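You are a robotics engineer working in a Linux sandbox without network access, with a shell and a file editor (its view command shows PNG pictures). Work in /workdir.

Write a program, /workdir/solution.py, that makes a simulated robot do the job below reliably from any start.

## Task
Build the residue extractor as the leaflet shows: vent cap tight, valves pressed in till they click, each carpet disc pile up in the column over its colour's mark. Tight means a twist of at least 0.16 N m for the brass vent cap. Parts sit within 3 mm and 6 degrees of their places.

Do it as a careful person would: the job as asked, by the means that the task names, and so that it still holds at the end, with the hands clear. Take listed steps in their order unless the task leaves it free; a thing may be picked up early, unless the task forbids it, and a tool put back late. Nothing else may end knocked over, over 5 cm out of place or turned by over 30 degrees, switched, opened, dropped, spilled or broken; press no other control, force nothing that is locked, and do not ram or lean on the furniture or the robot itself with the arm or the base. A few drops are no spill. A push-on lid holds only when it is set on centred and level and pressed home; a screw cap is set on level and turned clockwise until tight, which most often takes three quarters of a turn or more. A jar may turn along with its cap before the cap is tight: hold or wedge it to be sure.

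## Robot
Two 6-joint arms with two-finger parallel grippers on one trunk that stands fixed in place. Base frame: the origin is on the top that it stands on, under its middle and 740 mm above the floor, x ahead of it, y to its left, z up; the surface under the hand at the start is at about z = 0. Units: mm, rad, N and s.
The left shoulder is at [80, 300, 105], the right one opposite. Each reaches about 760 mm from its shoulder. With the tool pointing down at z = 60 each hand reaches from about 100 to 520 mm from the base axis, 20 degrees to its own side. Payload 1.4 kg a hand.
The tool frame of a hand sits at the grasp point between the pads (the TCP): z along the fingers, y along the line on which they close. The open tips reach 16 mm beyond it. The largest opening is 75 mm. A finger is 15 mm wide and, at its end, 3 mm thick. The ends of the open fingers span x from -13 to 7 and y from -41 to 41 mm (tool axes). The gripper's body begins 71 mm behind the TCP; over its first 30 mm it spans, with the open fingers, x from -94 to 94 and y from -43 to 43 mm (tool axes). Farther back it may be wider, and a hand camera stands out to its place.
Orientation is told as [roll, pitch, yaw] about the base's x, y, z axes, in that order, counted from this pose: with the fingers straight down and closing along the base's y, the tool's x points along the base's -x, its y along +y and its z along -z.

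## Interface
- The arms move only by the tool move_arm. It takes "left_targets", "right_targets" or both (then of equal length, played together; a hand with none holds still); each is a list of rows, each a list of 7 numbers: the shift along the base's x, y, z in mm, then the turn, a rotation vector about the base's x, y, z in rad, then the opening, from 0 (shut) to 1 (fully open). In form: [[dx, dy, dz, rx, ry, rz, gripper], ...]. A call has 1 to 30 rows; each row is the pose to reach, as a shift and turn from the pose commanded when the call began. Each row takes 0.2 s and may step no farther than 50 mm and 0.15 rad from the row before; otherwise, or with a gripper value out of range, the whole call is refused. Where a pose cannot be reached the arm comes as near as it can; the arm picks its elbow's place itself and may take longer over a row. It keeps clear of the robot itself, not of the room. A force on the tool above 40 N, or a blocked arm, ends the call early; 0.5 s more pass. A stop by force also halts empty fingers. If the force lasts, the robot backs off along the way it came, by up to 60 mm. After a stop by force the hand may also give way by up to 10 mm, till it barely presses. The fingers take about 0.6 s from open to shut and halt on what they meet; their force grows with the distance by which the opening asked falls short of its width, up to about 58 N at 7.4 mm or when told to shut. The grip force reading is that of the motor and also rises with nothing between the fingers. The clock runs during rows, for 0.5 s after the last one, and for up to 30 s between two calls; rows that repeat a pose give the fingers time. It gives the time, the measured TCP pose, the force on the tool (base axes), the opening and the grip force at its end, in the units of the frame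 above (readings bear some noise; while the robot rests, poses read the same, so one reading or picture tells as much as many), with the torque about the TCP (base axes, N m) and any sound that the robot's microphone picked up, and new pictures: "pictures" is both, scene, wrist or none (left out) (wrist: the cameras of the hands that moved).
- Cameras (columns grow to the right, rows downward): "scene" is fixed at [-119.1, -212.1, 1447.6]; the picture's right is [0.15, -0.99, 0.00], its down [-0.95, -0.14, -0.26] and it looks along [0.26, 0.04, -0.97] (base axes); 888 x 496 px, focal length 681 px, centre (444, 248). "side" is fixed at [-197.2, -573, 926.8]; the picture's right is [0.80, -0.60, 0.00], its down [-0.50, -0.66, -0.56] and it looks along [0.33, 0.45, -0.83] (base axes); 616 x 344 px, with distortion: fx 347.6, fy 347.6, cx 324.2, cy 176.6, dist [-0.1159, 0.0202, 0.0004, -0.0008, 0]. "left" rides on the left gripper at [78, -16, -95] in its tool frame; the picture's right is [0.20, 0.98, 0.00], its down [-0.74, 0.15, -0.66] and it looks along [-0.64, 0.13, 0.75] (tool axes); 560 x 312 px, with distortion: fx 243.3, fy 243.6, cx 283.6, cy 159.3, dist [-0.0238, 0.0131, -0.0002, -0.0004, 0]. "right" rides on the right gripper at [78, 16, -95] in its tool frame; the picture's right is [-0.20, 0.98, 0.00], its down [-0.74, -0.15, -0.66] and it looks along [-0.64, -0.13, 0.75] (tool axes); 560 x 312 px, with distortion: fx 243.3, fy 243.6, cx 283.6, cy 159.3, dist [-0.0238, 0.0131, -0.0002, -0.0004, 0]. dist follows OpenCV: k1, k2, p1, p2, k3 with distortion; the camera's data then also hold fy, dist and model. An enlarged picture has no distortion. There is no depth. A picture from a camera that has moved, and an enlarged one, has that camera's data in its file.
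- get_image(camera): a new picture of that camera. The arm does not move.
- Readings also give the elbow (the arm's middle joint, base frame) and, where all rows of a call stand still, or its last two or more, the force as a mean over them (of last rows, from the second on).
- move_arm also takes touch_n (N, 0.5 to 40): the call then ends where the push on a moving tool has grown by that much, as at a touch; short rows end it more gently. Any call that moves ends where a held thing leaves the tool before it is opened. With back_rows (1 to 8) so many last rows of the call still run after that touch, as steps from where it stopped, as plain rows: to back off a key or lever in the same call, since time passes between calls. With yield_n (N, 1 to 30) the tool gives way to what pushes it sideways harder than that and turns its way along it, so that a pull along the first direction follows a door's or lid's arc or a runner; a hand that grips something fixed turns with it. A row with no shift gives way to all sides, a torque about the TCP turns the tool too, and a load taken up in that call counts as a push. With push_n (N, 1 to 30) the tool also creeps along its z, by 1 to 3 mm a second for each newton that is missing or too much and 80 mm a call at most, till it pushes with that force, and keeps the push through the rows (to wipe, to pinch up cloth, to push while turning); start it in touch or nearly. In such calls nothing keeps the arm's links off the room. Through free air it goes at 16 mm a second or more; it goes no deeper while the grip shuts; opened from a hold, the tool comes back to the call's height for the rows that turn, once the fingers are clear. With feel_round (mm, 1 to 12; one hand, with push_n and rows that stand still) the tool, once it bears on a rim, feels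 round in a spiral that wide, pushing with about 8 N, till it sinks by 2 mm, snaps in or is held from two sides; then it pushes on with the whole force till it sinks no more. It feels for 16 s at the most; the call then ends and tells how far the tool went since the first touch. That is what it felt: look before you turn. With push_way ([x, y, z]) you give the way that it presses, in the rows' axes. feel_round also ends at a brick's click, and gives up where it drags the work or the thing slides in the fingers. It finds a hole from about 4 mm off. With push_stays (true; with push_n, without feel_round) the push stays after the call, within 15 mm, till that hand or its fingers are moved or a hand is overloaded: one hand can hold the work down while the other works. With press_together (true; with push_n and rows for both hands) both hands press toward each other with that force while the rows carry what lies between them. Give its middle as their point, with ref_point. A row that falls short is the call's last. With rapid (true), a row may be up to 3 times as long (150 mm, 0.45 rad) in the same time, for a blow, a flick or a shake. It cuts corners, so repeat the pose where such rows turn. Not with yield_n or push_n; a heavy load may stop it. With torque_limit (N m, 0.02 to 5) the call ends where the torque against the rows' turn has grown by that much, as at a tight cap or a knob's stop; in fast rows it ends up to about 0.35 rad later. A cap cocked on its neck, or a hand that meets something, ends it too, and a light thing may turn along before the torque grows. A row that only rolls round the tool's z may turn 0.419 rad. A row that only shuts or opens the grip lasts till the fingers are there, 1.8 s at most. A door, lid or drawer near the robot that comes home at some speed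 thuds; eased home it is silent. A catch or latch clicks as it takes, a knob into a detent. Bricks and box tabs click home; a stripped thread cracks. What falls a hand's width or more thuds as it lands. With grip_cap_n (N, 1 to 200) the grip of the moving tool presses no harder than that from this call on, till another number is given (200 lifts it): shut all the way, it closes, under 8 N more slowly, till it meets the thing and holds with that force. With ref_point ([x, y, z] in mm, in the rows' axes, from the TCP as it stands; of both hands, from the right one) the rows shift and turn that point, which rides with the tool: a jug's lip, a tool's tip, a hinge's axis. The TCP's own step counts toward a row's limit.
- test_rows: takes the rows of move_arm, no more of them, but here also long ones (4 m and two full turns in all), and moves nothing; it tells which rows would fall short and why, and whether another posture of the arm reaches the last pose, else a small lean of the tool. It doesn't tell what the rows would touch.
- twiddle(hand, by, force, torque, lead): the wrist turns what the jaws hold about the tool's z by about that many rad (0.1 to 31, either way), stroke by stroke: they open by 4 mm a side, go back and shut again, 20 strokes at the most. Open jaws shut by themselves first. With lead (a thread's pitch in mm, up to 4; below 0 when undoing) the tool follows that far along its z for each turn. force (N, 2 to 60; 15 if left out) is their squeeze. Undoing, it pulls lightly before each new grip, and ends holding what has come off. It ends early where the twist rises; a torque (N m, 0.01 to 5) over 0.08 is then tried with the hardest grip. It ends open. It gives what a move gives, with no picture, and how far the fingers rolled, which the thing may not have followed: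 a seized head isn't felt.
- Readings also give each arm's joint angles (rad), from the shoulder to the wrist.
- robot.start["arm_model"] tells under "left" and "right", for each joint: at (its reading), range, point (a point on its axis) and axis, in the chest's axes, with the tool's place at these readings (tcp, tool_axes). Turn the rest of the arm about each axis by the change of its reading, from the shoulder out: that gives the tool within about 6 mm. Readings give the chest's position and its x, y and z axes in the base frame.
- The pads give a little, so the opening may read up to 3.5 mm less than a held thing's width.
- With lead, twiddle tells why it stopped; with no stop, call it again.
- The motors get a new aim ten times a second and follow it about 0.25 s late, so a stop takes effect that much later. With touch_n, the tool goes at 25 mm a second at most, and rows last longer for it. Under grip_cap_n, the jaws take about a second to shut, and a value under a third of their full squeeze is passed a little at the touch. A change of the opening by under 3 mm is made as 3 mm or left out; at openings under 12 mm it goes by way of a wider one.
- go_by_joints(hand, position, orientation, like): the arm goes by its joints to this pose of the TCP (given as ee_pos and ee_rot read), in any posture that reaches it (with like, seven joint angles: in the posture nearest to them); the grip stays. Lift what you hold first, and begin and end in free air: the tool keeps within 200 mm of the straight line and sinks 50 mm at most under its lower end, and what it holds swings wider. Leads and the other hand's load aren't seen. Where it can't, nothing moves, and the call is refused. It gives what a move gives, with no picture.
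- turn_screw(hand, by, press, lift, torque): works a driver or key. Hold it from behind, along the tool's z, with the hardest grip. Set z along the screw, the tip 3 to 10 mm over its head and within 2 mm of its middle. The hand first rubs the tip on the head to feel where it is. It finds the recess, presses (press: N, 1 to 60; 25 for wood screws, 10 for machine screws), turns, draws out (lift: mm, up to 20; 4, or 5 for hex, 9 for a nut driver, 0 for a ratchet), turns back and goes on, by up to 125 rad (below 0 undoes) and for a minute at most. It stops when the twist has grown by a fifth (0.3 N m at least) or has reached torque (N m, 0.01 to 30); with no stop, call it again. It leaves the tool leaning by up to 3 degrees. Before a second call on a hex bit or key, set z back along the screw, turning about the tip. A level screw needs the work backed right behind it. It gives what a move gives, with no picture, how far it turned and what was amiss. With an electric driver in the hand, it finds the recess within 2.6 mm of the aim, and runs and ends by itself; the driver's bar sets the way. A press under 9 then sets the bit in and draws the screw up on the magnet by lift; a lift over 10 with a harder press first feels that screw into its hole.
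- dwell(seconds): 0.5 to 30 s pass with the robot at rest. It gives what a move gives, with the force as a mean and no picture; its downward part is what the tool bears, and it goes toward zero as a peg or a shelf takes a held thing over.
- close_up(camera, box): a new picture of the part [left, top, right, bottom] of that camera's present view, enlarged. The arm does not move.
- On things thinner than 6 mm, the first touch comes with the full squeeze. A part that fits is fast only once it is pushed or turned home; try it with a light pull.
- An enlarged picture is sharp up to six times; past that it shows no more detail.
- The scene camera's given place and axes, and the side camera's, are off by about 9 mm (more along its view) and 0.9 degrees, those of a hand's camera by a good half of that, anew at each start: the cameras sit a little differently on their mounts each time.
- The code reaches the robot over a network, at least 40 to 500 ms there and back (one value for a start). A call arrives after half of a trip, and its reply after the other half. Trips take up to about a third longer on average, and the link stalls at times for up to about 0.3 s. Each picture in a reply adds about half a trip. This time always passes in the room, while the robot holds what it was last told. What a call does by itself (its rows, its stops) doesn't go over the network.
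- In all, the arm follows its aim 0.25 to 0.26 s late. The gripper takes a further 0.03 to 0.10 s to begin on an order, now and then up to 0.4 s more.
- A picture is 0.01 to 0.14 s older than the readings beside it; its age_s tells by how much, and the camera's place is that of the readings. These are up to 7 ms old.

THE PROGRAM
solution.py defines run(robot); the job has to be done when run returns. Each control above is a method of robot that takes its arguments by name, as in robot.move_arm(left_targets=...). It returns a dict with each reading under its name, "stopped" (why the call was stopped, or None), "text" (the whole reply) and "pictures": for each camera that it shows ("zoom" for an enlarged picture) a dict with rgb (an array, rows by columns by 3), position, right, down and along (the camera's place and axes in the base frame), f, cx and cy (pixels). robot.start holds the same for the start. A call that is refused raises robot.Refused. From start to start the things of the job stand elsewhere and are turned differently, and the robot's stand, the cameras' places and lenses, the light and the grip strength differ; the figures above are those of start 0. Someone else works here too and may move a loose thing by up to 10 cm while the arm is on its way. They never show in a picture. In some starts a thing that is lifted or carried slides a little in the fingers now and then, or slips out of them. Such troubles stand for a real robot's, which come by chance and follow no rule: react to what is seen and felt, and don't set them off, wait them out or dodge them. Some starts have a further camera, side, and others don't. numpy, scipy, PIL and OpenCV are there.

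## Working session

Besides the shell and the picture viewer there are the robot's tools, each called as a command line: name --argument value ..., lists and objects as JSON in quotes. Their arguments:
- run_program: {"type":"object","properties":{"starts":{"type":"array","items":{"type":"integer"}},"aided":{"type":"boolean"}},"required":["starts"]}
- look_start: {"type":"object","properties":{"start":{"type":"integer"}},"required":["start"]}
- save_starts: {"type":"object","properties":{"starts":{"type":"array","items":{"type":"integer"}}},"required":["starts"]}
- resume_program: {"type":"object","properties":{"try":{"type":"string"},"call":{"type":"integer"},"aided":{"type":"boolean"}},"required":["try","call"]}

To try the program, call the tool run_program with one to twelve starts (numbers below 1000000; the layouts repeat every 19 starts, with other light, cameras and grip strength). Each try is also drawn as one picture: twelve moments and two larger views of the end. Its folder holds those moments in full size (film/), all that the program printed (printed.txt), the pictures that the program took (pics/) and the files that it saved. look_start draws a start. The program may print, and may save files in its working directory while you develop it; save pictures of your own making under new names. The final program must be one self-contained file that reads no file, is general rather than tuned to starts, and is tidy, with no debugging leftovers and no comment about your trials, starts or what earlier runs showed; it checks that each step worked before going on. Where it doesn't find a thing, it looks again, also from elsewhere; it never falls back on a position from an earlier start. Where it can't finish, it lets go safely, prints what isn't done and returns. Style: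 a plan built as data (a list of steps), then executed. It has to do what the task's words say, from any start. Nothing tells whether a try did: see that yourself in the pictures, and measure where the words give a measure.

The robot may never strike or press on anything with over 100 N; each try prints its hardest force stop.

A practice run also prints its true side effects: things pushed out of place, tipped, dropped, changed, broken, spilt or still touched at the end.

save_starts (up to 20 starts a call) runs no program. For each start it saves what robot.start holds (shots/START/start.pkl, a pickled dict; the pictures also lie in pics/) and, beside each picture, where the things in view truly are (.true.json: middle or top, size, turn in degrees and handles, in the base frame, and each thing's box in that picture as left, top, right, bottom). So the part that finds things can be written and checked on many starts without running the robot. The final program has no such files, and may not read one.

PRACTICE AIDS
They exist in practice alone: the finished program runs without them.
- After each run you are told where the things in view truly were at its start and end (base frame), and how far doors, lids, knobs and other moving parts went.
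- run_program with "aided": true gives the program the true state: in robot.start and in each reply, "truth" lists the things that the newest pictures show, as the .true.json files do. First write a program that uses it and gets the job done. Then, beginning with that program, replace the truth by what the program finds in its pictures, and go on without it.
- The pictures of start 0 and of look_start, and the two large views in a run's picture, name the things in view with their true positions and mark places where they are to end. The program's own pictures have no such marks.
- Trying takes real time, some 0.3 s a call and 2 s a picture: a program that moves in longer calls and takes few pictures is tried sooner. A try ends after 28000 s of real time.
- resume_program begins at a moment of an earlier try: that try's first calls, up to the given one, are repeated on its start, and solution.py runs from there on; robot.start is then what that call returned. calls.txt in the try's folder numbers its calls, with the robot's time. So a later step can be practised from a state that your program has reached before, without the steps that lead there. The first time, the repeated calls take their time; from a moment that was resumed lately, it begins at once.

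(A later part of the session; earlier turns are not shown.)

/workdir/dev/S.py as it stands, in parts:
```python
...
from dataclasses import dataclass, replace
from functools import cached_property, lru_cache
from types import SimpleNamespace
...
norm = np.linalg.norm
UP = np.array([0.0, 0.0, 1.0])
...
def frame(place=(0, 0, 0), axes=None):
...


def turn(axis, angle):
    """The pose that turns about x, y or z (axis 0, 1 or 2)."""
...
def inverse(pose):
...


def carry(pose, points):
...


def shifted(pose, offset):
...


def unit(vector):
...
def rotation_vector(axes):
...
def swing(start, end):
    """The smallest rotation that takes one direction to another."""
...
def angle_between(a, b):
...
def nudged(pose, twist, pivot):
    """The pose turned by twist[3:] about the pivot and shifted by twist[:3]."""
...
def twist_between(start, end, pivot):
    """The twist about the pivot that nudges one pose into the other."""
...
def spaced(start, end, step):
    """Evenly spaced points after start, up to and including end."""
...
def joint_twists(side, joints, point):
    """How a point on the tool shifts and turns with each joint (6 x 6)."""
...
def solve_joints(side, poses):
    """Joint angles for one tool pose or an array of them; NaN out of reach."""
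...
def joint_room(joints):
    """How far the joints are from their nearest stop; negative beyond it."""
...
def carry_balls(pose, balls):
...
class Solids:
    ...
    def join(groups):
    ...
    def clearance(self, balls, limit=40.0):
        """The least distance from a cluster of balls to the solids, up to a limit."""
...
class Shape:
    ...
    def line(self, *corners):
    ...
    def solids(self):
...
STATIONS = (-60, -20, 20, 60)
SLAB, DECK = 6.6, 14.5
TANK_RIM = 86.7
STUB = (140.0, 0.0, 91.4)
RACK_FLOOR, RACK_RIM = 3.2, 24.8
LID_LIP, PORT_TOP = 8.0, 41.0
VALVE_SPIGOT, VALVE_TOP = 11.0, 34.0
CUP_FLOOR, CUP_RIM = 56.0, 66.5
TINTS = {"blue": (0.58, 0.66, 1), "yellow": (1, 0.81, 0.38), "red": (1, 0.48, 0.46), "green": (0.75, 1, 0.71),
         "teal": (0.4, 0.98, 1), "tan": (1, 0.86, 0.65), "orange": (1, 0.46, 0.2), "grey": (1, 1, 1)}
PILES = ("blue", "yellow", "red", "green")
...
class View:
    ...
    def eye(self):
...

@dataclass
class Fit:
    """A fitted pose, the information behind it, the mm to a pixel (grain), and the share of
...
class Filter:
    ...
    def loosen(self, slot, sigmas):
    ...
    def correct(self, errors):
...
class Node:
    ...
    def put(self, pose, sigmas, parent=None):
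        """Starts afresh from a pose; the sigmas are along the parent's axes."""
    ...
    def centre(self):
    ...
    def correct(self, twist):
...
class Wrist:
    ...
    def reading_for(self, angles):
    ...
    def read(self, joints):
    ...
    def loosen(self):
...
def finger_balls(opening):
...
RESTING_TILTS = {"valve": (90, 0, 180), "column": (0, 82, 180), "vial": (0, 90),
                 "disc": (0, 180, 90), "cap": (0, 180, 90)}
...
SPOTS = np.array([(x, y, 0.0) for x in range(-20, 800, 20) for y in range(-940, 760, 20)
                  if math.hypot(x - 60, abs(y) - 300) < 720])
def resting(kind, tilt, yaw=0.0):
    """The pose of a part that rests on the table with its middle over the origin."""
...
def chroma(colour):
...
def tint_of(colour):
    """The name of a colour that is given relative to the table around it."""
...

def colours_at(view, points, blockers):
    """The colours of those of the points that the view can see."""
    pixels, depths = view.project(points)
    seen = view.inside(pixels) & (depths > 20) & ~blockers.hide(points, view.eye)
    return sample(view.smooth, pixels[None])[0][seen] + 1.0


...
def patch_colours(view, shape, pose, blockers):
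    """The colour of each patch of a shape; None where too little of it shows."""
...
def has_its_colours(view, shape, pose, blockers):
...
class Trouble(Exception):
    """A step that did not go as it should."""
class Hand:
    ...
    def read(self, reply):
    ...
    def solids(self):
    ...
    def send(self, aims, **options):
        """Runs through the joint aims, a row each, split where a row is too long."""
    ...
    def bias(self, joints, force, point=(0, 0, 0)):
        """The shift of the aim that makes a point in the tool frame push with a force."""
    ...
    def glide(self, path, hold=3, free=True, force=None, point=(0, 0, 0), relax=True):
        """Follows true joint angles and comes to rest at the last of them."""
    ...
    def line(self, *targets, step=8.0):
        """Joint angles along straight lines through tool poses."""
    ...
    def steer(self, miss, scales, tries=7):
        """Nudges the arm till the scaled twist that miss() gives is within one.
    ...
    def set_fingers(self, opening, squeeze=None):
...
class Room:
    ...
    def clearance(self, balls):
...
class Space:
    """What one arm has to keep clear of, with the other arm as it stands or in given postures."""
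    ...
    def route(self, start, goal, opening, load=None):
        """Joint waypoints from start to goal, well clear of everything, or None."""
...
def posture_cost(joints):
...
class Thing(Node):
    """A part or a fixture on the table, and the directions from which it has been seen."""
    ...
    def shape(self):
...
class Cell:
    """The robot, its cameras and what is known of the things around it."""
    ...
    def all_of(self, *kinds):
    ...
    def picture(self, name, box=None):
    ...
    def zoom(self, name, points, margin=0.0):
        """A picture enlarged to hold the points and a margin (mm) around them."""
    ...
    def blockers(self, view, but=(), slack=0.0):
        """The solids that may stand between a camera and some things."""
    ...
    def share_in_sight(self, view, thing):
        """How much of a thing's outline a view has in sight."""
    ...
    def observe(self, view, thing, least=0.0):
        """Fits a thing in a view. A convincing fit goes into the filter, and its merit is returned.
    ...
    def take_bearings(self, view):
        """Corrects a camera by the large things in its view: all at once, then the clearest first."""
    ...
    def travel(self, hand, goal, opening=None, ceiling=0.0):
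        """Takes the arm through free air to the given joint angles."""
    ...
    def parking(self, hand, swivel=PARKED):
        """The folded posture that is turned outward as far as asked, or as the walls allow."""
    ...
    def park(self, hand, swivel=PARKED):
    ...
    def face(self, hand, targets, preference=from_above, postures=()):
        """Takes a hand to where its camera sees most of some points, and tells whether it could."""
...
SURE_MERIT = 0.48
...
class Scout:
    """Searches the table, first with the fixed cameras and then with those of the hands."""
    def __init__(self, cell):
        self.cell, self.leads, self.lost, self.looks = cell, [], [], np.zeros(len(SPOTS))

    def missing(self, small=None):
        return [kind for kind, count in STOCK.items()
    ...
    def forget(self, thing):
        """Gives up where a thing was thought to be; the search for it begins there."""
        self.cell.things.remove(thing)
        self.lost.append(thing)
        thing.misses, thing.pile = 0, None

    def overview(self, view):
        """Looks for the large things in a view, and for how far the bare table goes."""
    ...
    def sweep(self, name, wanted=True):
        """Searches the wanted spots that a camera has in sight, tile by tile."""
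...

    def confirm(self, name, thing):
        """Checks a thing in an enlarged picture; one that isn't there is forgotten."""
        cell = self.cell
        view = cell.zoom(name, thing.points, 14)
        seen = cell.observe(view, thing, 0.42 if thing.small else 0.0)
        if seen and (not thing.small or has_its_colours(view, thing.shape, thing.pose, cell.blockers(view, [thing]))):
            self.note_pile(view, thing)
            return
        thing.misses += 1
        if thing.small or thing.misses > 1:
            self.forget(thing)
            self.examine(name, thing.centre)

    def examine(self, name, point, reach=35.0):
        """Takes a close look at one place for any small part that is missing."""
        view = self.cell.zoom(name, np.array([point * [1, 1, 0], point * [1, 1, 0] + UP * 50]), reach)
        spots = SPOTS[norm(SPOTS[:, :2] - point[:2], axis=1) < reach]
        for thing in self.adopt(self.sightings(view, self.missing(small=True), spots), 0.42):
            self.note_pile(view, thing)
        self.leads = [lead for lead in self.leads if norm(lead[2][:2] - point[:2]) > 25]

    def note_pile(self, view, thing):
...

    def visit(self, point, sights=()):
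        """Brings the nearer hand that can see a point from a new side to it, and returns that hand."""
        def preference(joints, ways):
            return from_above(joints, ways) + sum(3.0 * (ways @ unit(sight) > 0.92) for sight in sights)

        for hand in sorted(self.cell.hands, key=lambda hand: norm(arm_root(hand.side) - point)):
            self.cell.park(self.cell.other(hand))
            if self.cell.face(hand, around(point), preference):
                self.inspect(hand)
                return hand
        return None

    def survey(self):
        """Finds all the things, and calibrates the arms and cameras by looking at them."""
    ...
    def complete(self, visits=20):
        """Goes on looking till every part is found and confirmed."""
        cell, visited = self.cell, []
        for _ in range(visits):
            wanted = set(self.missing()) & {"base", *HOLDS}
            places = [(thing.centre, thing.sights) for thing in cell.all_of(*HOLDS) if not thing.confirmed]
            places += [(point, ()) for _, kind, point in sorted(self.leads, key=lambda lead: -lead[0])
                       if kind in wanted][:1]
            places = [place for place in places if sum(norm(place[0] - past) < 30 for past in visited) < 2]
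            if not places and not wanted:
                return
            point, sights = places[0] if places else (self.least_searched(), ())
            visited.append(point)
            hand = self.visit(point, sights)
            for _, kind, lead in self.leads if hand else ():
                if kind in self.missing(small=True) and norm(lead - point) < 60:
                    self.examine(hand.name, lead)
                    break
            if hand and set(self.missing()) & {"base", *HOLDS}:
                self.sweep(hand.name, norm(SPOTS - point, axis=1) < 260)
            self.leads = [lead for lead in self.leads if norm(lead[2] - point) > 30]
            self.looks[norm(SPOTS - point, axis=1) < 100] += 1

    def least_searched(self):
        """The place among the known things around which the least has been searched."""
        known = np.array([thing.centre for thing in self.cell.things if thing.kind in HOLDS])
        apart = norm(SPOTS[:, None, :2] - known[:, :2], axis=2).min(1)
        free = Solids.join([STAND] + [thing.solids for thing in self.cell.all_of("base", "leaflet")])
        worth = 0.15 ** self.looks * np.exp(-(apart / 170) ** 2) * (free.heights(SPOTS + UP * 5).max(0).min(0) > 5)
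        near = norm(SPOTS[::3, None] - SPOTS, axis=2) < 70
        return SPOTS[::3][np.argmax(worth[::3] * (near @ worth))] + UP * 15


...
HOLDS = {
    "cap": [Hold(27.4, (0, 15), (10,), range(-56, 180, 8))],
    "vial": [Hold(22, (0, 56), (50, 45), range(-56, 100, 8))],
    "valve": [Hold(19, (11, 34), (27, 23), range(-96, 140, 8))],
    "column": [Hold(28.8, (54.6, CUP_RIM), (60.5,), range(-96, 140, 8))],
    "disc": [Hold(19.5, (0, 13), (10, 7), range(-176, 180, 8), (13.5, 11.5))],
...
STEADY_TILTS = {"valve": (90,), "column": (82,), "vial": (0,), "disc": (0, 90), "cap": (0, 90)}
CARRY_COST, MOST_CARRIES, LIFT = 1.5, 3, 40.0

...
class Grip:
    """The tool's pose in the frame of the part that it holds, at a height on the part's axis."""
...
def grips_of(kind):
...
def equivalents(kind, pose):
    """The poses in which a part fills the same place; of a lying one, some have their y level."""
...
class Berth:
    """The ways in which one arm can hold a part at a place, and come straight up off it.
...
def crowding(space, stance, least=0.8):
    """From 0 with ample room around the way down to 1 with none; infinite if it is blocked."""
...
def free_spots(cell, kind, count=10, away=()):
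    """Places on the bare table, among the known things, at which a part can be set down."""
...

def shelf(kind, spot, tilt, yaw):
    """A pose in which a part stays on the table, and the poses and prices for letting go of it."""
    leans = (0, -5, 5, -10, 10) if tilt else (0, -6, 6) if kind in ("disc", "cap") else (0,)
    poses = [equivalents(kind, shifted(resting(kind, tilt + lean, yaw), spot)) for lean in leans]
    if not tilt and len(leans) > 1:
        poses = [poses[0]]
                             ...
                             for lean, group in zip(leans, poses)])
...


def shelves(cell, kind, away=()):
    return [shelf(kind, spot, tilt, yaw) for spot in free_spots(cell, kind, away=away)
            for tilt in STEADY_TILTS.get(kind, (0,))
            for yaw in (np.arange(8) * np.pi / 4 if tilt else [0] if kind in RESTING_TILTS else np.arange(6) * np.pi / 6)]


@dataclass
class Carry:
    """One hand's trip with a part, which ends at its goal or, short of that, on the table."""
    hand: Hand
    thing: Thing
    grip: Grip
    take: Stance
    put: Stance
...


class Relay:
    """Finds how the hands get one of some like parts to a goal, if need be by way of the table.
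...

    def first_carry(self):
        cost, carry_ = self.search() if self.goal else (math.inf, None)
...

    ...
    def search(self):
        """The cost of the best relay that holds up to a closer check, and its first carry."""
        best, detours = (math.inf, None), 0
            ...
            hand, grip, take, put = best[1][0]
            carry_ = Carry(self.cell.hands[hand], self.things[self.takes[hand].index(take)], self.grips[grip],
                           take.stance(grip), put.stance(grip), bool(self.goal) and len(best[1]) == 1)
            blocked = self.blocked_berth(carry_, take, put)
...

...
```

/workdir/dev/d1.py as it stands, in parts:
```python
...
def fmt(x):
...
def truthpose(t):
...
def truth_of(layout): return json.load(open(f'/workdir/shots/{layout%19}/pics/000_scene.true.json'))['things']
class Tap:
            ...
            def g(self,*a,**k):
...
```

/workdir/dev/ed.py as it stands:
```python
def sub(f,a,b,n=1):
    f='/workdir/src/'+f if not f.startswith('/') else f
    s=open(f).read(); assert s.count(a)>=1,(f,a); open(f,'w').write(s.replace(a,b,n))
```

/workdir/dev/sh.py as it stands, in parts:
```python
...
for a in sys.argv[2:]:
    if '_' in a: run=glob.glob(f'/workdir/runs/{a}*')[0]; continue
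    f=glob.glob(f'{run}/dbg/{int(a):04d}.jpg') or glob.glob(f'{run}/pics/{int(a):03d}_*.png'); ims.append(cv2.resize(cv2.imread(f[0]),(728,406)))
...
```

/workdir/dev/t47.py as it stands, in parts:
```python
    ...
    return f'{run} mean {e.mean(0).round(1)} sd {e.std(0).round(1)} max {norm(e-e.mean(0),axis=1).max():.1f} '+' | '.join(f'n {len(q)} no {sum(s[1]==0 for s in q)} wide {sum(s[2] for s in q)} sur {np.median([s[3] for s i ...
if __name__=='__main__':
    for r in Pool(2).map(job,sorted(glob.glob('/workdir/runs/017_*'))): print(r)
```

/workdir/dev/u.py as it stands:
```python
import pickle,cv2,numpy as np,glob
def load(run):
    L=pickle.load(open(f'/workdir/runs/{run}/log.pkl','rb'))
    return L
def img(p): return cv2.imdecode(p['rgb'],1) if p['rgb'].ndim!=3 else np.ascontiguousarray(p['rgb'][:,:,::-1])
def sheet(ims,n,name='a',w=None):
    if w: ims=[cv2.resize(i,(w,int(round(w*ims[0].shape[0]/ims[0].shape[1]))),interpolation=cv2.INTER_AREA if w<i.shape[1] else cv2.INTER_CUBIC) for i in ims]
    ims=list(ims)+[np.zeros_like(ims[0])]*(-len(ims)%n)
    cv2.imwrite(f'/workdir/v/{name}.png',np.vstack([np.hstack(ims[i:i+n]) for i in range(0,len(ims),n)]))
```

```bash
cd /workdir/dev; python - <<'E'
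from ed import sub
f='/workdir/src/p11_carry.py'; s=open(f).read()
a=s.index('def shelf('); b=s.index('@dataclass\nclass Carry')
s=s[:a]+'''def shelves(cell, kind, away=()):
    """Where a part can be left on the table: how it rests, and poses and prices for letting go."""
    found = []
    for spot, tilt in itertools.product(free_spots(cell, kind, away=away), STEADY_TILTS.get(kind, (0,))):
        leans, risk = (0, -5, 5, -10, 10) if tilt else (0,), 0.6 if tilt and kind in ("disc", "cap") else 0.0
        for yaw in np.arange(8 if tilt else 1 if kind in RESTING_TILTS else 4) * np.pi / 4:
            poses = [equivalents(kind, shifted(resting(kind, tilt + lean, yaw), spot)) for lean in leans]
            found.append((poses[0], np.vstack(poses), np.repeat(np.abs(leans) / 12 + risk, len(poses[0]))))
    return found


'''+s[b:]
s=s.replace('''@dataclass
class Stance:''','''def turned_like(kind, pose, model):
    """Among the poses that fill the same place as a part's, the one turned most like a model."""
    if kind in RESTING_TILTS:
        return frame(pose[:3, 3], swing(model[:3, 2], pose[:3, 2]) @ model[:3, :3])
    return pose if pose[:3, 0] @ model[:3, 0] > 0 else pose @ turn(2, np.pi)


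@dataclass
class Stance:''').replace('class Carry:','class Trip:').replace('carry_ ','trip ').replace('carry_.','trip.').replace('carry_,','trip,').replace('carry_\n','trip\n').replace('= Carry(','= Trip(').replace('first_carry','first_trip').replace('its first carry','its first trip').replace('MOST_CARRIES','MOST_TRIPS').replace('CARRY_COST','TRIP_COST').replace('''                           take.stance(grip), put''','''                        take.stance(grip), put''')
open(f,'w').write(s)

f='/workdir/src/p10_scout.py'; s=open(f).read()
s=s.replace('''        self.cell, self.leads, self.lost, self.looks = cell, [], [], np.zeros(len(SPOTS))
''','''        self.cell, self.leads, self.lost, self.looks = cell, [], [], np.zeros(len(SPOTS))
        self.unsettled = True
''')
s=s.replace('''        thing.misses, thing.pile = 0, None
''','''        thing.misses, thing.pile, self.unsettled = 0, None, True
        self.looks[norm(SPOTS[:, :2] - thing.centre[:2], axis=1) < 130] = 0

    def doubt(self, point, reach):
        """Marks the loose things around a mishap for another look."""
        self.unsettled = True
        for thing in self.cell.all_of(*HOLDS):
            if not thing.parent and norm(thing.points[:, :2] - point[:2], axis=1).min() < reach:
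                thing.sights = thing.sights[-1:]
''')
a=s.index('    def confirm('); b=s.index('    def examine(')
s=s[:a]+'''    def confirm(self, name, thing, least=0.42):
        """Checks a thing in an enlarged picture; if it isn't there, searches the place afresh."""
        cell = self.cell
        view = cell.zoom(name, thing.points, 14)
        seen = cell.observe(view, thing, least if thing.kind in HOLDS else 0.0)
        if seen and (not thing.small or has_its_colours(view, thing.shape, thing.pose, cell.blockers(view, [thing]))):
            self.note_pile(view, thing)
            return
        thing.misses += 1
        if thing.kind in HOLDS or thing.misses > 1:
            self.forget(thing)
            if thing.small:
                self.examine(name, thing.centre)
            else:
                self.overview(cell.picture(name))

'''+s[b:]
s=s.replace('''    def visit(self, point''','''    def recheck(self, hand, thing):
        """Looks whether a part that a hand hovers over, and its neighbours, are still in place."""
        cell, view, place = self.cell, self.cell.picture(hand.name), thing.centre
        seen = cell.take_bearings(view)
        self.confirm(hand.name, thing, SURE_MERIT)
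        for other in cell.all_of(*HOLDS):
            if (other not in (thing, *seen) and not other.parent and norm(other.centre - place) < 170
                    and cell.share_in_sight(view, other) > 0.9 and not cell.observe(view, other)):
                self.confirm(hand.name, other)
        if thing not in cell.things:
            self.sweep(hand.name, norm(SPOTS - place, axis=1) < 130)

    def read_marks(self):
        """The names of the colours that are marked on the base, station by station."""
        cell, sights = self.cell, []
        for _ in range(4):
            base = cell.all_of("base")[0]
            marks = carry(base.pose, [(x, -53, DECK) for x in STATIONS])
            hand = self.visit(marks.mean(0), sights)
            view = cell.zoom(hand.name if hand else "scene", marks, 30)
            cell.observe(view, base)
            colours = patch_colours(view, base.shape, base.pose, cell.blockers(view, [base]))[:4]
            names = name_piles(colours)
            if sum(colour is not None and tint_of(colour) == name for colour, name in zip(colours, names)) >= 3:
                return names
            sights.append(view.eye - marks.mean(0))
        raise Trouble("the colour marks could not be read")

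    def visit(self, point''')
s=s.replace('''        cell, visited = self.cell, []
        for _ in range(visits):''','''        cell, visited = self.cell, []
        for _ in range(visits):''').replace('''            if not places and not wanted:
                return
''','''            if not places and not wanted:
                break
''').replace('''            self.looks[norm(SPOTS - point, axis=1) < 100] += 1
''','''            self.looks[norm(SPOTS - point, axis=1) < 100] += 1
        self.unsettled = False
''')
s=s.replace('''        known = np.array([thing.centre for thing in self.cell.things if thing.kind in HOLDS])''','''        known = np.array([thing.centre for thing in self.cell.all_of("base", *HOLDS) + self.lost])''')
open(f,'w').write(s)
sub('p6_search.py','''def colours_at(''','''def name_piles(colours):
    """Shares the names of the pile colours out among some colours, of which some may be None."""
    def mismatch(names):
        return sum(norm(chroma(colour) - chroma(TINTS[name])) ** 2 - norm(chroma(colour) - 1) ** 2 * 0
                   for colour, name in zip(colours, names) if colour is not None)

    return min(itertools.permutations(PILES, len(colours)), key=mismatch)


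def colours_at('''.replace(" - norm(chroma(colour) - 1) ** 2 * 0",""))
E
cat > /workdir/src/p12_work.py <<'E'
# ------------------------------------------------------------ handling the parts

SQUEEZES = {"rack": 45, "lid": 50, "disc": 10}
IN_FINGERS = [1.2, 0.4, 1.2, 0.015, 0.05, 0.015]
SLIDE = [2.0, 0.1, 2.0, 0.005, 0.06, 0.005]


class Porter:
    """Picks parts up and sets them down, and gets the hands out of trouble."""

    def __init__(self, scout):
        self.scout, self.cell = scout, scout.cell

    def look(self, names, things, points, margin=12.0):
        """Fits things in enlarged pictures of some points, and returns those that were seen."""
        views = [self.cell.zoom(name, points, margin) for name in names]
        return {thing for view in views for thing in things if self.cell.observe(view, thing)}

    def reach(self, hand, thing, grip, stance):
        """Brings the open fingers down around a part, and returns its pose as the grip takes it."""
        cell = self.cell
        cell.park(cell.other(hand))
        cell.travel(hand, solve_joints(hand.side, stance.above), stance.opening)
        if thing.parent:
            cell.take_bearings(cell.picture(hand.name))
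            self.look([hand.name], [thing.parent, thing], thing.points, 25)
        else:
            self.scout.recheck(hand, thing)
        part = turned_like(thing.kind, thing.pose, stance.part)
        change = twist_between(stance.part, part, thing.centre)
        stance = replace(stance, tool=part @ grip.pose)
        if thing not in cell.things or norm(change[:3]) > 20 or norm(change[3:]) > 0.3:
            raise Trouble(f"the {thing.kind} is no longer where it was")
        if crowding(Space(cell, hand, [thing]), stance, 0.0) == math.inf or self.lowest(stance) < -0.5:
            raise Trouble(f"there is no room for the fingers at the {thing.kind}")
        hand.glide(hand.line(stance.above, stance.tool))
        return self.centre_on(hand, thing, grip, part)

    @staticmethod
    def lowest(stance):
        balls = carry_balls(stance.tool, finger_balls(round(stance.opening)))
        return (balls[:, 2] - balls[:, 3]).min()

    def centre_on(self, hand, thing, grip, part):
        """Steers the fingers, which are around a part already, to their exact place on it."""
        def miss():
            place = hand.pose[:3, 3]
            return place, twist_between(hand.pose, turned_like(thing.kind, thing.pose, part) @ grip.pose, place)

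        points = thing.points if thing.small else carry(hand.pose, [(0, 45, 25), (0, -45, 25), (0, 0, -10)])
        if thing not in self.look([hand.name], [thing], points):
            self.look([hand.name], [thing], points, 40)
        if norm(miss()[1][:3]) > 8:
            raise Trouble(f"the fingers have missed the {thing.kind}")
        hand.steer(miss, np.diag([1.2, 1.2, 1.0, 25, 25, 25]))
        return turned_like(thing.kind, thing.pose, part)

    def pinch(self, hand, thing, grip, squeeze):
        hand.set_fingers(0, squeeze)
        if not -5 < hand.opening - grip.width < 3:
            raise Trouble(f"the fingers did not close on the {thing.kind} as they should")

    def pick(self, trip):
        hand, thing, grip = trip.hand, trip.thing, trip.grip
        part = self.reach(hand, thing, grip, trip.take)
        self.pinch(hand, thing, grip, SQUEEZES.get(thing.kind, 20))
        local = inverse(hand.pose) @ part
        hold, across = carry(local, UP * grip.height), local[:3, :3] @ grip.pose[:3, 1]
        centring = np.r_[0, -hold[1], 0, rotation_vector(swing(across, [0, 1, 0]))]
        thing.put(hand.pose @ nudged(local, centring, hold), IN_FINGERS, hand.wrist)
        hand.load, hand.load_width = thing, grip.width
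        hand.glide(hand.line(shifted(hand.pose, UP * trip.take.rise)), hold=1)

    def bring(self, hand, stance):
        """Carries the load to above a stance, and allows for its having slid on the way."""
        self.cell.travel(hand, solve_joints(hand.side, stance.above))
        if hand.opening < hand.load_width - 6:
            raise Trouble(f"the {hand.load.kind} has slipped out of the fingers")
        self.cell.filter.loosen(hand.load.slot, SLIDE)

    def move_load(self, hand, goal, **options):
        """Moves the load in a straight line to a pose."""
        tool = turned_like(hand.load.kind, goal, hand.load.pose) @ inverse(hand.load.local)
        hand.glide(hand.line(tool, step=6.0), **options)

    def let_go(self, hand, stance):
        hand.set_fingers(stance.opening)
        hand.load, hand.load_width = None, 0.0

    def withdraw(self, hand, rise):
        hand.glide(hand.line(shifted(hand.pose, UP * rise)), hold=2)

    def set_down(self, hand, stance):
        cell, thing = self.cell, hand.load
        self.bring(hand, stance)
        cell.take_bearings(cell.picture(hand.name))
        self.look([hand.name], [thing], thing.points)
        self.move_load(hand, shifted(stance.part, -UP), free=False)
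        self.let_go(hand, stance)
        thing.put(*settled(thing))
        self.withdraw(hand, stance.rise)
        self.scout.confirm(hand.name, thing, SURE_MERIT)

    def set_aside(self, hand):
        """Puts the load on a free place of the table, held as it is."""
        cell, thing = self.cell, hand.load
        cell.park(cell.other(hand))
        grip, space = Grip(inverse(thing.local), hand.load_width, 0.0), Space(cell, hand)
        load = carry_balls(thing.local, thing.shape.balls)
        berths = [Berth(space, [grip], poses, prices, gaps=(6.0, 3.0)) for _, poses, prices in shelves(cell, thing.kind)]
        stances = [berth.stance(0) for berth in sorted(berths, key=lambda berth: berth.costs[0])[:20]]
        for stance in sorted(stances, key=lambda stance: stance.cost)[:6]:
            if stance.cost < math.inf and space.route(hand.joints, solve_joints(hand.side, stance.above), grip.width, load):
                return self.set_down(hand, stance)
        raise Trouble(f"there is no place to put the {thing.kind} down")

    def back_off(self, hand):
        """Raises a hand till it and its load are clear of everything."""
        space, rise = Space(self.cell, hand), 0.0
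        load = hand.load and carry_balls(hand.load.local, hand.load.shape.balls)
        while (rise < 100 and joint_room(solve_joints(hand.side, shifted(hand.pose, UP * (rise + 10)))) > 0.03
               and space.clearance(solve_joints(hand.side, shifted(hand.pose, UP * rise)), hand.opening, load) < 12):
            rise += 10
        if rise:
            hand.glide(hand.line(shifted(hand.pose, UP * rise)), free=False)

    def write_off(self, hand):
        """Notes that the load is gone, most likely to somewhere under the hand."""
        thing, hand.load, hand.load_width = hand.load, None, 0.0
        thing.put(*settled(thing))
        self.scout.forget(thing)
        self.scout.doubt(thing.centre, 80)

    def recover(self):
        """Leaves both hands empty and clear of everything."""
        for hand in self.cell.hands:
            if hand.load:
                hand.set_fingers(0)
            if hand.load and hand.opening < max(hand.load_width - 6, 2):
                self.write_off(hand)
            if not hand.load and hand.grip == 0:
                hand.set_fingers(hand.opening + 12)
            self.back_off(hand)
        for hand in self.cell.hands:
            if hand.load:
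                self.set_aside(hand)


def settled(thing):
    """The pose in which a part would come to rest on the table under it, and its sigmas."""
    pose, place = thing.pose, thing.centre * [1, 1, 0]
    tilt = min(RESTING_TILTS.get(thing.kind, (0,)),
               key=lambda tilt: abs(tilt - math.degrees(angle_between(pose[:3, 2], UP))))
    x, y, _ = pose[:3, 2 if tilt % 180 else 0]
    return shifted(resting(thing.kind, tilt, math.atan2(y, x)), place), [3, 3, 0.25, 0.015, 0.015, 0.08]
E
cat > /workdir/src/p13_fit.py <<'E'
# ---------------------------------------------------------------- assembling

HOVER, NEAR = 14.0, 3.0
TWIST_WANTED = 0.2


@dataclass(frozen=True)
class Seat:
    """Where a part goes: in at a point of the part in another seat, or of the base.

    The fingers let go at one depth under that point, and the part sits within a range of depths.
    """
    kind: str
    on: "Seat"
    entry: tuple
    let_go: float
    depths: tuple
    push: float = 0.0
    pile: str = None

    def rests_on(self, other):
        return self == other or bool(self.on) and self.on.rests_on(other)


class Fitter:
    """Puts the parts into their seats and fastens them."""

    def __init__(self, scout):
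        self.scout, self.cell, self.porter = scout, scout.cell, Porter(scout)
        self.filled, self.fastened = {}, set()

    def supports(self, seat):
        """The things under a seat, from the base upward."""
        return self.supports(seat.on) + [self.filled[seat.on]] if seat.on else self.cell.all_of("base")

    def entry(self, seat, depth=0.0):
        return self.supports(seat)[-1].pose @ frame(np.subtract(seat.entry, UP * depth))

    def placing(self, seat, thing):
        """How far a part is off the axis of its seat, how much it leans, and how deep it is in."""
        local = inverse(turned_like(seat.kind, self.entry(seat), thing.pose)) @ thing.pose
        return norm(local[:2, 3]), norm(rotation_vector(local[:3, :3])), -local[2, 3]

    def sits(self, seat, thing, depths):
        aside, lean, depth = self.placing(seat, thing)
        return aside < 2.5 and lean < (0.1 if thing.small else 0.035) and depths[0] < depth < depths[1]

    def vacate(self, seat):
        for other in [other for other in self.filled if other.rests_on(seat)]:
            thing = self.filled.pop(other)
            self.fastened.discard(other)
            if other != seat and thing in self.cell.things:
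                self.scout.forget(thing)

    def candidates(self, seat):
        """The parts that could go into a seat; one that sits badly in it comes first."""
        things = self.cell.all_of(seat.kind)
        if seat.pile:
            names = name_piles([thing.pile for thing in things])
            things = [thing for thing, name in zip(things, names) if name == seat.pile]
        things = [thing for thing in things if thing not in self.filled.values()]
        return [thing for thing in things if thing.parent] or things

    def install(self, seat):
        """Makes one trip toward getting a part into a seat."""
        if not self.candidates(seat):
            self.scout.complete()
        things = self.candidates(seat)
        if not things:
            raise Trouble(f"no {seat.kind} was found")
        poses = equivalents(seat.kind, self.entry(seat, seat.let_go))
        base = self.supports(seat)[0]
        in_tank = max(0.0, carry(base.pose, UP * TANK_RIM)[2] - self.entry(seat)[2, 3])
        rise = seat.let_go + HOVER + in_tank
        trip = Relay(self.cell, things, lambda space, grips: Berth(space, grips, poses, 0, rise, (5.0, 2.5))).first_trip()
        trip = trip or self.clearing_trip(things)
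        self.porter.pick(trip)
        if trip.final:
            self.insert(trip.hand, seat, trip.put)
        else:
            self.porter.set_down(trip.hand, trip.put)

    def clearing_trip(self, things):
        """A trip that takes a neighbour away from parts that cannot be got at."""
        def gap(other):
            return min(other.solids.clearance(carry_balls(thing.pose, thing.shape.balls), 90)
                       for thing in things if thing is not other)

        others = [other for other in self.cell.all_of(*HOLDS) if not other.parent and [other] != things]
        for other in sorted(others, key=gap)[:4]:
            trip = gap(other) < 90 and Relay(self.cell, [other], away=[thing.centre for thing in things]).first_trip()
            if trip:
                return trip
        for thing in things:
            self.scout.doubt(thing.centre, 40)
        raise Trouble(f"no way was found to bring a {things[0].kind} to its place")

    def watchers(self, hand, seat, stance):
        """Brings the free hand's camera to look at a seat from the side; names the cameras to use."""
        cell, helper, entry = self.cell, self.cell.other(hand), self.entry(seat)
        own = unit(hand.camera.pose[:3, 3] - entry[:3, 3])
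        rim = hand.load.shape.balls[hand.load.shape.balls[:, 2] < 10, :3]
        targets = carry(entry, rim[::1 + len(rim) // 16] + UP * NEAR)
        postures = [hand.joints, solve_joints(hand.side, stance.tool)]
        if cell.face(helper, targets, lambda joints, ways: 4 * (ways @ own) ** 2, postures):
            return [hand.name, helper.name]
        return [hand.name, *cell.fixed]

    def look_at(self, names, seat, thing, margin=12.0):
        points = np.vstack([thing.points, carry(self.entry(seat), [(16, 16, 0), (-16, -16, 0), (0, 0, -14)])])
        return self.porter.look(names, [*self.supports(seat)[-2:], thing], points, margin)

    def insert(self, hand, seat, stance):
        """Carries the load to its seat, steers it in under two cameras' eyes, and lets go."""
        cell, porter, thing, support = self.cell, self.porter, hand.load, self.supports(seat)[-1]
        porter.bring(hand, stance)
        names = self.watchers(hand, seat, stance)
        cell.filter.loosen(support.slot, np.multiply(support.sigmas, 0.3 if support.parent else 0))
        for name in names:
            cell.take_bearings(cell.picture(name))
        self.check_load(hand, names, seat, stance)
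        if self.placing(seat, thing)[2] < -2 * HOVER:
            porter.move_load(hand, self.entry(seat, -HOVER))
        for _ in range(4):
            self.line_up(hand, names, seat)
            if self.enter(hand, names, seat):
                break
            porter.move_load(hand, shifted(thing.pose, UP * 6), free=False)
            cell.filter.loosen(thing.slot, SLIDE)
        else:
            raise Trouble(f"the {seat.kind} would not go in")
        if seat.push:
            self.bear_down(hand, thing, [seat.push / 2, seat.push])
        elif seat.let_go > 5:
            porter.move_load(hand, self.entry(seat, seat.let_go), free=False)
        porter.let_go(hand, stance)
        depth = seat.let_go if seat.push else np.mean(seat.depths)
        spread = 0.04 if thing.small else 0.015
        thing.put(turned_like(seat.kind, self.entry(seat, depth), thing.pose), [1, 1, 3, spread, spread, 0.01], support)
        porter.withdraw(hand, max(stance.rise, 25))
        if not self.verify(names, seat, thing, seat.depths):
            raise Trouble(f"the {seat.kind} does not sit right")
        self.filled[seat] = thing

    def check_load(self, hand, names, seat, stance):
        """Checks that the right part is in the hand, held so that it can go in, and its seat is there."""
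        thing, support = hand.load, self.supports(seat)[-1]
        seen = self.look_at(names, seat, thing, 25)
        if support not in seen:
            raise Trouble(f"the {support.kind} was not seen under the {seat.kind}")
        if thing not in seen:
            raise Trouble(f"the {seat.kind} has shifted in the fingers")
        if seat.pile:
            self.scout.note_pile(self.cell.zoom(hand.name, thing.points, 40), thing)
            if thing not in self.candidates(seat):
                raise Trouble(f"the disc in the hand is not the {seat.pile} one")
        goal = turned_like(seat.kind, self.entry(seat, seat.let_go), thing.pose)
        if crowding(Space(self.cell, hand), replace(stance, tool=goal @ inverse(thing.local)), -0.5) == math.inf:
            raise Trouble(f"the {seat.kind} has slid too far in the fingers")

    def shoulder_swing(self, hand):
        """The twist of the load's foot for each mm that the shoulder alone raises it."""
        twist = joint_twists(hand.side, hand.joints, hand.load.pose[:3, 3])[:, 1]
        return twist / twist[2], 1 / twist[2]

    def line_up(self, hand, names, seat):
        """Steers the load to just over its seat, from where the shoulder alone can lower it in."""
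        thing, swing_up = hand.load, self.shoulder_swing(hand)[0]

        def miss():
            entry, foot = turned_like(seat.kind, self.entry(seat), thing.pose), thing.pose[:3, 3]
            return foot, twist_between(thing.pose, nudged(entry, swing_up * NEAR, entry[:3, 3]), foot)

        tolerances = (0.35, 0.35, 1.3, 0.03, 0.03, 0.1) if thing.small else (0.35, 0.35, 1.3, 0.01, 0.01, 0.004)
        scales = (np.eye(6) - np.outer(swing_up - np.eye(6)[2], np.eye(6)[2])) / np.c_[tolerances].T
        for _ in range(6):
            hand.steer(miss, scales)
            self.look_at(names, seat, thing)
            if np.abs(scales @ miss()[1]).max() < 1.4:
                break

    def enter(self, hand, names, seat):
        """Lowers the load into the mouth of its seat, and looks whether it went in."""
        thing = hand.load
        drop = min(seat.let_go + 1, 5.0) - self.placing(seat, thing)[2]
        goal = hand.joints - np.eye(6)[1] * drop * self.shoulder_swing(hand)[1]
        hand.glide(spaced(hand.joints, goal, 0.008), free=False)
        self.cell.filter.loosen(thing.slot, np.multiply(SLIDE, 0.5))
        hand.wrist.loosen()
        self.look_at(names, seat, thing)
        aside, lean, depth = self.placing(seat, thing)
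        return depth > (0.6 if seat.push else 2.0) and aside < 2 and lean < (0.12 if thing.small else 0.04)

    def bear_down(self, hand, thing, forces):
        """Pushes a gripped part down with growing force, till it clicks or the last force is reached."""
        cell, joints = self.cell, hand.joints
        rest, foot = hand.rest_aim, carry(inverse(hand.pose), thing.pose[:3, 3])
        per_newton, last, cell.sounds = hand.bias(joints, -UP, foot), 0.0, ""
        for force in forces:
            hand.send([rest + per_newton * level for level in ((last + force) / 2, force, force)])
            last = force
            if "snap" in cell.sounds or "click" in cell.sounds:
                break
        hand.send([rest + per_newton * last * share for share in (1.1, 1.1, 0.7, 0.3)])
        hand.send([hand.rest_aim])

    def verify(self, names, seat, thing, depths):
        """Looks, if need be from other sides, whether a part sits in its seat."""
        cell, seen = self.cell, False
        for attempt in range(3):
            if attempt:
                hand = self.scout.visit(thing.centre, thing.sights[-3:])
                names = [hand.name] if hand else cell.fixed
                cell.filter.loosen(thing.slot, [0.5, 0.5, 2, 0.02, 0.02, 0.005])
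            if thing in self.look_at(names, seat, thing, 20):
                seen = True
                if self.sits(seat, thing, depths):
                    return True
        if not seen:
            self.scout.forget(thing)
        return False

    def check_fastened(self, hand, seat, depths):
        """Counts a part as fastened if it is as deep as that takes it; else checks that it still sits."""
        thing = self.filled[seat]
        if self.verify([hand.name], seat, thing, depths):
            self.fastened.add(seat)
            return
        if thing not in self.cell.things or not self.sits(seat, thing, seat.depths):
            self.vacate(seat)
        raise Trouble(f"the {seat.kind} is not home")

    def press_home(self, seat):
        """Grips a valve from above and pushes it down till it clicks."""
        cell, thing, choices = self.cell, self.filled[seat], []
        grips = [grip for grip in grips_of(seat.kind) if grip.lean < 1]
        for hand in cell.hands:
            space = Space(cell, hand, [thing], postures=[cell.parking(cell.other(hand))])
            berth = Berth(space, grips, equivalents(seat.kind, thing.pose), 0, 30.0, (7.0, 4.0))
            costs = berth.costs + [grip.cost + 4 * grip.lean ** 2 for grip in grips]
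            choices += [(costs[index] - berth.rough[index].min() + berth.stance(index).cost, hand, grips[index],
                         berth.stance(index)) for index in np.argsort(costs)[:6] if costs[index] < math.inf]
        cost, hand, grip, stance = min(choices, key=lambda choice: choice[0], default=(math.inf, *[None] * 3))
        if cost == math.inf:
            raise Trouble("no hand can get over the valve")
        self.porter.reach(hand, thing, grip, stance)
        self.porter.pinch(hand, thing, grip, 60)
        self.bear_down(hand, thing, (6, 12, 18, 22, 25, 28, 31))
        hand.set_fingers(stance.opening)
        home = turned_like(seat.kind, self.entry(seat, VALVE_SPIGOT), thing.pose)
        thing.put(home, [0.5, 0.5, 3, 0.02, 0.02, 0.01], thing.parent)
        self.porter.withdraw(hand, stance.rise)
        self.check_fastened(hand, seat, (VALVE_SPIGOT - 1.8, VALVE_SPIGOT + 3))

    def best_stroke(self, cap):
        """The hand, grip and turns of the cap (clockwise) for the longest stroke with little lean."""
        cell, best = self.cell, (-math.inf, None, None, None)
        angles = np.arange(0, -4 * np.pi, -np.pi / 24)
        spins = np.array([turn(2, angle) for angle in angles])
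        for grip, hand in itertools.product(sorted(grips_of("cap"), key=lambda grip: grip.lean), cell.hands):
            penalty = 2 * grip.lean + grip.cost
            if grip.lean > 1 or 3.3 - penalty < best[0]:
                continue
            space = Space(cell, hand, [cap], postures=[cell.parking(cell.other(hand))])
            tools = frame(cap.pose[:3, 3]) @ spins @ grip.pose
            joints, above = (solve_joints(hand.side, shifted(tools, UP * height)) for height in (0, 25))
            good = (joint_room(joints) > 0.2) & (joint_room(above) > 0.05)
            good[good] = [space.clearance(each, grip.width + 14) > 3 for each in joints[good]]
            for first in np.flatnonzero(good[:48]):
                count = min(26, int(np.argmin(np.r_[good[first:], False])))
                score = count * np.pi / 24 - penalty - posture_cost(joints[first:first + count]).mean()
                if count > 4 and score > best[0]:
                    best = (score, hand, grip, spins[first:first + count])
        if not best[1]:
            raise Trouble("no hand can turn the cap")
        return best[1:]

    def screw_tight(self, seat):
        """Turns the cap stroke by stroke, till the twist has grown enough and the pads slip on it."""
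        cell, porter, cap = self.cell, self.porter, self.filled[seat]
        hand, grip, spins = self.best_stroke(cap)
        start = frame(cap.pose[:3, 3]) @ spins[0]
        stance = Stance(0.0, start @ grip.pose, start, 25.0, grip.width + 14)
        porter.reach(hand, cap, grip, stance)
        squeeze, twists, turned = 22.0, [], 0.0
        while len(twists) < 2 or twists[-1] - min(twists) < TWIST_WANTED:
            if turned > 45:
                raise Trouble("the cap does not get tight")
            porter.pinch(hand, cap, grip, squeeze + max(0.0, turned - 22))
            twists.append(self.stroke(hand, cap, grip, spins))
            turned += len(spins) * np.pi / 24
            hand.set_fingers(stance.opening)
            cell.filter.loosen(cap.slot, [0.1, 0.1, 1.0, 0.01, 0.01, 0])
            hand.glide(solve_joints(hand.side, frame(cap.pose[:3, 3]) @ spins[::-1] @ grip.pose))
            self.look_at([hand.name], seat, cap, 25)
            porter.centre_on(hand, cap, grip, start)
        porter.withdraw(hand, stance.rise)
        self.check_fastened(hand, seat, (9.5, 13))

    def stroke(self, hand, cap, grip, spins):
        """One clockwise stroke under a light push. Returns the twist (N m) toward its end."""
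        path, twists = solve_joints(hand.side, frame(cap.pose[:3, 3]) @ spins @ grip.pose), []
        for piece in np.split(path[1:], [len(path) // 2]):
            hand.glide(piece, hold=2, free=False, force=-3 * UP, relax=False)
            rates = np.linalg.solve(joint_twists(hand.side, hand.joints, cap.centre), np.r_[0, 0, 0, -UP])
            lag = hand.aim - hand.wrist.joints - np.where(rates > 0, hand.leads[1], hand.leads[0])
            twists.append(float(lag * hand.STIFFNESS @ rates) / 1000)
        hand.send([hand.rest_aim])
        return max(twists)
E
cat > /workdir/src/p14_plan.py <<'E'
# ------------------------------------------------------------------- the job

MOST_TROUBLES, MOST_TRIES = 40, 12


@dataclass(frozen=True)
class Step:
    """A skill of the fitter, to be used on a seat till it is filled or, for fastening, fast."""
    title: str
    skill: object
    seat: Seat

    def is_done(self, fitter):
        return self.seat in (fitter.filled if self.skill is Fitter.install else fitter.fastened)


def make_plan(marks):
    """The leaflet's steps in their order, for the colours that are marked at the stations."""
    cap = Seat("cap", None, STUB, 9, (5, 13))
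    rack = Seat("rack", None, (0, 0, TANK_RIM), TANK_RIM - DECK + 1, (70, 74.5))
    vials = [Seat("vial", rack, (x, 0, RACK_RIM), 15, (19, 24)) for x in STATIONS]
    lid = Seat("lid", None, (0, 0, TANK_RIM), LID_LIP + 1, (5, 10))
    valves = [Seat("valve", lid, (x, 0, PORT_TOP), 3, (1, 14), push=6) for x in STATIONS]
    columns = [Seat("column", valve, (0, 0, VALVE_TOP), 13, (10.5, 15.5)) for valve in valves]
    discs = [Seat("disc", column, (0, 0, CUP_RIM), 3.5, (9, 14), pile=mark) for column, mark in zip(columns, marks)]
    plan = [Step("set the vent cap on", Fitter.install, cap), Step("screw the vent cap tight", Fitter.screw_tight, cap),
            Step("put the rack into the tank", Fitter.install, rack)]
    plan += [Step(f"put vial {n} into the rack", Fitter.install, vial) for n, vial in enumerate(vials, 1)]
    plan += [Step("put the lid on", Fitter.install, lid)]
    for n, valve in enumerate(valves, 1):
        plan += [Step(f"set valve {n} on its port", Fitter.install, valve),
                 Step(f"press valve {n} home", Fitter.press_home, valve)]
    plan += [Step(f"put column {n} into its valve", Fitter.install, column) for n, column in enumerate(columns, 1)]
    return plan + [Step(f"put the {disc.pile} disc into its column", Fitter.install, disc) for disc in discs]


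class Job:
    """Works through the plan, and after any trouble tidies up, looks again and goes on."""

    def __init__(self, robot):
        self.cell = Cell(robot)
        self.scout = Scout(self.cell)
        self.fitter = Fitter(self.scout)
        self.plan, self.tries, self.troubles, self.tidy = [], {}, 0, True

    def open_steps(self):
        return [step for step in self.plan if not step.is_done(self.fitter)]

    def advance(self):
        """Does the next thing that is due, and tells whether there is any sense in going on."""
        if not self.tidy:
            self.fitter.porter.recover()
            self.tidy = True
        if not self.plan:
            self.scout.survey()
            self.plan = make_plan(self.scout.read_marks())
        if self.scout.unsettled:
            self.scout.complete()
        step = next(iter(self.open_steps()), None)
        self.tries[step] = self.tries.get(step, 0) + 1
        if step is None or self.tries[step] > MOST_TRIES:
            return False
        step.skill(self.fitter, step.seat)
        return True

    def work(self):
        while self.troubles < MOST_TROUBLES:
            try:
                if not self.advance():
                    break
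            except Trouble as trouble:
                print("Trouble:", trouble)
                self.troubles, self.tidy = self.troubles + 1, False

    def finish(self):
        """Empties the hands, parks the arms and says what is left undone."""
        for action in (self.fitter.porter.recover, *(partial(self.cell.park, hand) for hand in self.cell.hands)):
            try:
                action()
            except Trouble as trouble:
                print("Trouble:", trouble)
        left = [step.title for step in self.open_steps()] if self.plan else ["the whole job"]
        print("Not done: " + "; ".join(left) if left else "The extractor is built.")


def run(robot):
    job = Job(robot)
    try:
        job.work()
    finally:
        job.finish()
E
sed -i 's/from functools import cached_property, lru_cache/from functools import cached_property, lru_cache, partial/' /workdir/src/p1_geometry.py; python build.py; python -c "import S"; grep -n "ALL_ROUND\|symmetries" S.py
```

```text
(no output)
```

```bash
cd /workdir/dev; df -h /workdir | tail -1; du -sh ../runs; cat > t50.py <<'E'
from d1 import *
import d1,sys
from multiprocessing import Pool
def load(d):
    lay=int(d.split('start')[1])%19
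    if os.path.exists(d+'/scout.pkl'):
        s=pickle.load(open(d+'/scout.pkl','rb')); c=s.cell; s.unsettled=False
        T=truth_of(lay); c.things=[t for t in c.things if t.kind not in('rack','lid','vial','column','disc')]
        for tt in T:
            k,p=truthpose(tt)
            if k=='valve': continue
            if k in RESTING_TILTS and tt['tilt']>60: p=shifted(resting(k,min(RESTING_TILTS[k],key=lambda x:abs(x-tt['tilt'])),np.radians(tt['yaw'])),np.array(tt['centre'])*[1,1,0])
            t=Thing(c.filter,k,p,[1]*3+[.01]*3); c.things.append(t)
            if k=='disc': t.pile=np.array(TINTS[tt['name'].split()[0]])
        return s
    return pickle.load(open(sorted(glob.glob(d+'/cp/*.pkl'))[0],'rb')).scout
def setq(h,q): h.wrist.joints=h.wrist.reading_for(q); h.wrist.correct(np.zeros(30))
def dry(s,name):
    c=s.cell; F=Fitter(s); out=[]; t0=time.process_time(); n=0
    def pick(tr):
        setq(c.other(tr.hand),c.parking(c.other(tr.hand))); F.tr=tr
        out.append(f'{tr.thing.kind[:3]}{tr.hand.name[0].upper()}{"" if tr.final else "~"}{math.degrees(tr.grip.lean):.0f}:{tr.take.cost:.1f}+{tr.put.cost:.1f}')
    def end(h,st): setq(h,solve_joints(h.side,st.above))
    def set_down(h,st): F.tr.thing.put(st.part,[1]*6); F.tr.thing.put(*settled(F.tr.thing)); end(h,st)
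    def insert(h,seat,st): t=F.tr.thing; t.put(F.entry(seat,3 if seat.push else np.mean(seat.depths)),[1]*6,F.supports(seat)[-1]); F.filled[seat]=t; end(h,st)
    def reach(h,t,g,st): out.append(f'[{h.name[0].upper()}{math.degrees(g.lean):.0f}:{st.cost:.1f}]'); end(h,st); raise StopIteration
    F.porter.pick=pick; F.porter.set_down=set_down; F.insert=insert; F.porter.reach=reach; s.complete=lambda:0
    bs=F.best_stroke
    def best(cap): r=bs(cap); out.append(f'stroke{len(r[2])}'); return r
    F.best_stroke=best; bad=0
    for st in make_plan(PILES):
        for i in range(7):
            if st.is_done(F): break
            try: st.skill(F,st.seat); n+=1
            except StopIteration:
                F.fastened.add(st.seat); t=F.filled[st.seat]; t.put(F.entry(st.seat,11),[1]*6,t.parent)
            except Trouble as e:
                out.append(f'\n   !!{st.title}: {e} {[fmt(t) for t in F.candidates(st.seat)]}\n'); bad=1
                if st.skill is Fitter.install:
                    t=(F.candidates(st.seat) or [Thing(c.filter,st.seat.kind,np.eye(4),[1]*6)])[0]; t.put(F.entry(st.seat,11 if st.seat.push else np.mean(st.seat.depths)),[1]*6,F.supports(st.seat)[-1]); F.filled[st.seat]=t
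                else: F.fastened.add(st.seat)
        else: out.append('\n !!LOOP\n')
    return f'{name} trips {n} cpu {time.process_time()-t0:.0f} '+' '.join(out)
def job(d):
    try: return dry(load(d),d.split('/')[-1]+f' L{int(d.split("start")[1])%19}')
    except Exception: return d+traceback.format_exc()[-700:]
if __name__=='__main__':
    for r in Pool(2).imap(job,[d for a in sys.argv[1:] for d in sorted(glob.glob(f'/workdir/runs/{a}*'))]): print(r,flush=True)
E
time python t50.py 017_start190 017_start193
```

```text
/dev/vda        252G  5.0G   77G   7% /
3.1G	../runs
017_start190 L0 trips 19 cpu 6 capR40:0.0+0.0 stroke26 [R0:0.0] racR24:0.0+0.1 viaR16:0.0+0.1 viaL24:0.0+0.1 viaR24:0.0+0.2 viaR16:0.0+0.2 lidR8:0.1+0.1 valL80:0.0+0.2 [R16:0.0] valL72:0.1+0.3 [R16:0.0] valL~112:0.1+0.0 valL72:0.0+0.3 [R16:0.0] 
   !!set valve 4 on its port: no valve was found []
 [R8:0.3] colR32:0.1+0.0 colR32:0.0+0.1 colR56:0.0+0.2 colL40:0.0+0.4 disR24:0.0+1.8 disR24:0.2+1.8 disR24:0.0+1.8 disR24:0.0+1.9
017_start193 L3 trips 18 cpu 6 capL48:0.0+0.0 stroke26 [R0:0.0] racR16:0.0+0.0 viaR16:0.0+0.1 viaR16:0.0+0.2 viaR24:0.0+0.2 viaR16:0.0+0.2 lidR8:0.1+0.1 valL64:0.1+0.0 [R16:0.0] valR64:0.0+0.4 [R16:0.0] valL96:0.4+0.4 [R16:0.0] valL72:0.1+0.7 [R8:0.4] colR32:0.0+0.0 colL48:0.0+0.1 colR32:0.0+0.1 colR48:0.0+0.2 
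   !!put the blue disc into its column: no way was found to bring a disc to its place ['disc@[410,-442,6]']
 disR24:0.1+1.8 disR24:0.1+1.8 disR24:0.1+1.9
real	0m6.684s
user	0m12.499s
sys	0m0.104s
```

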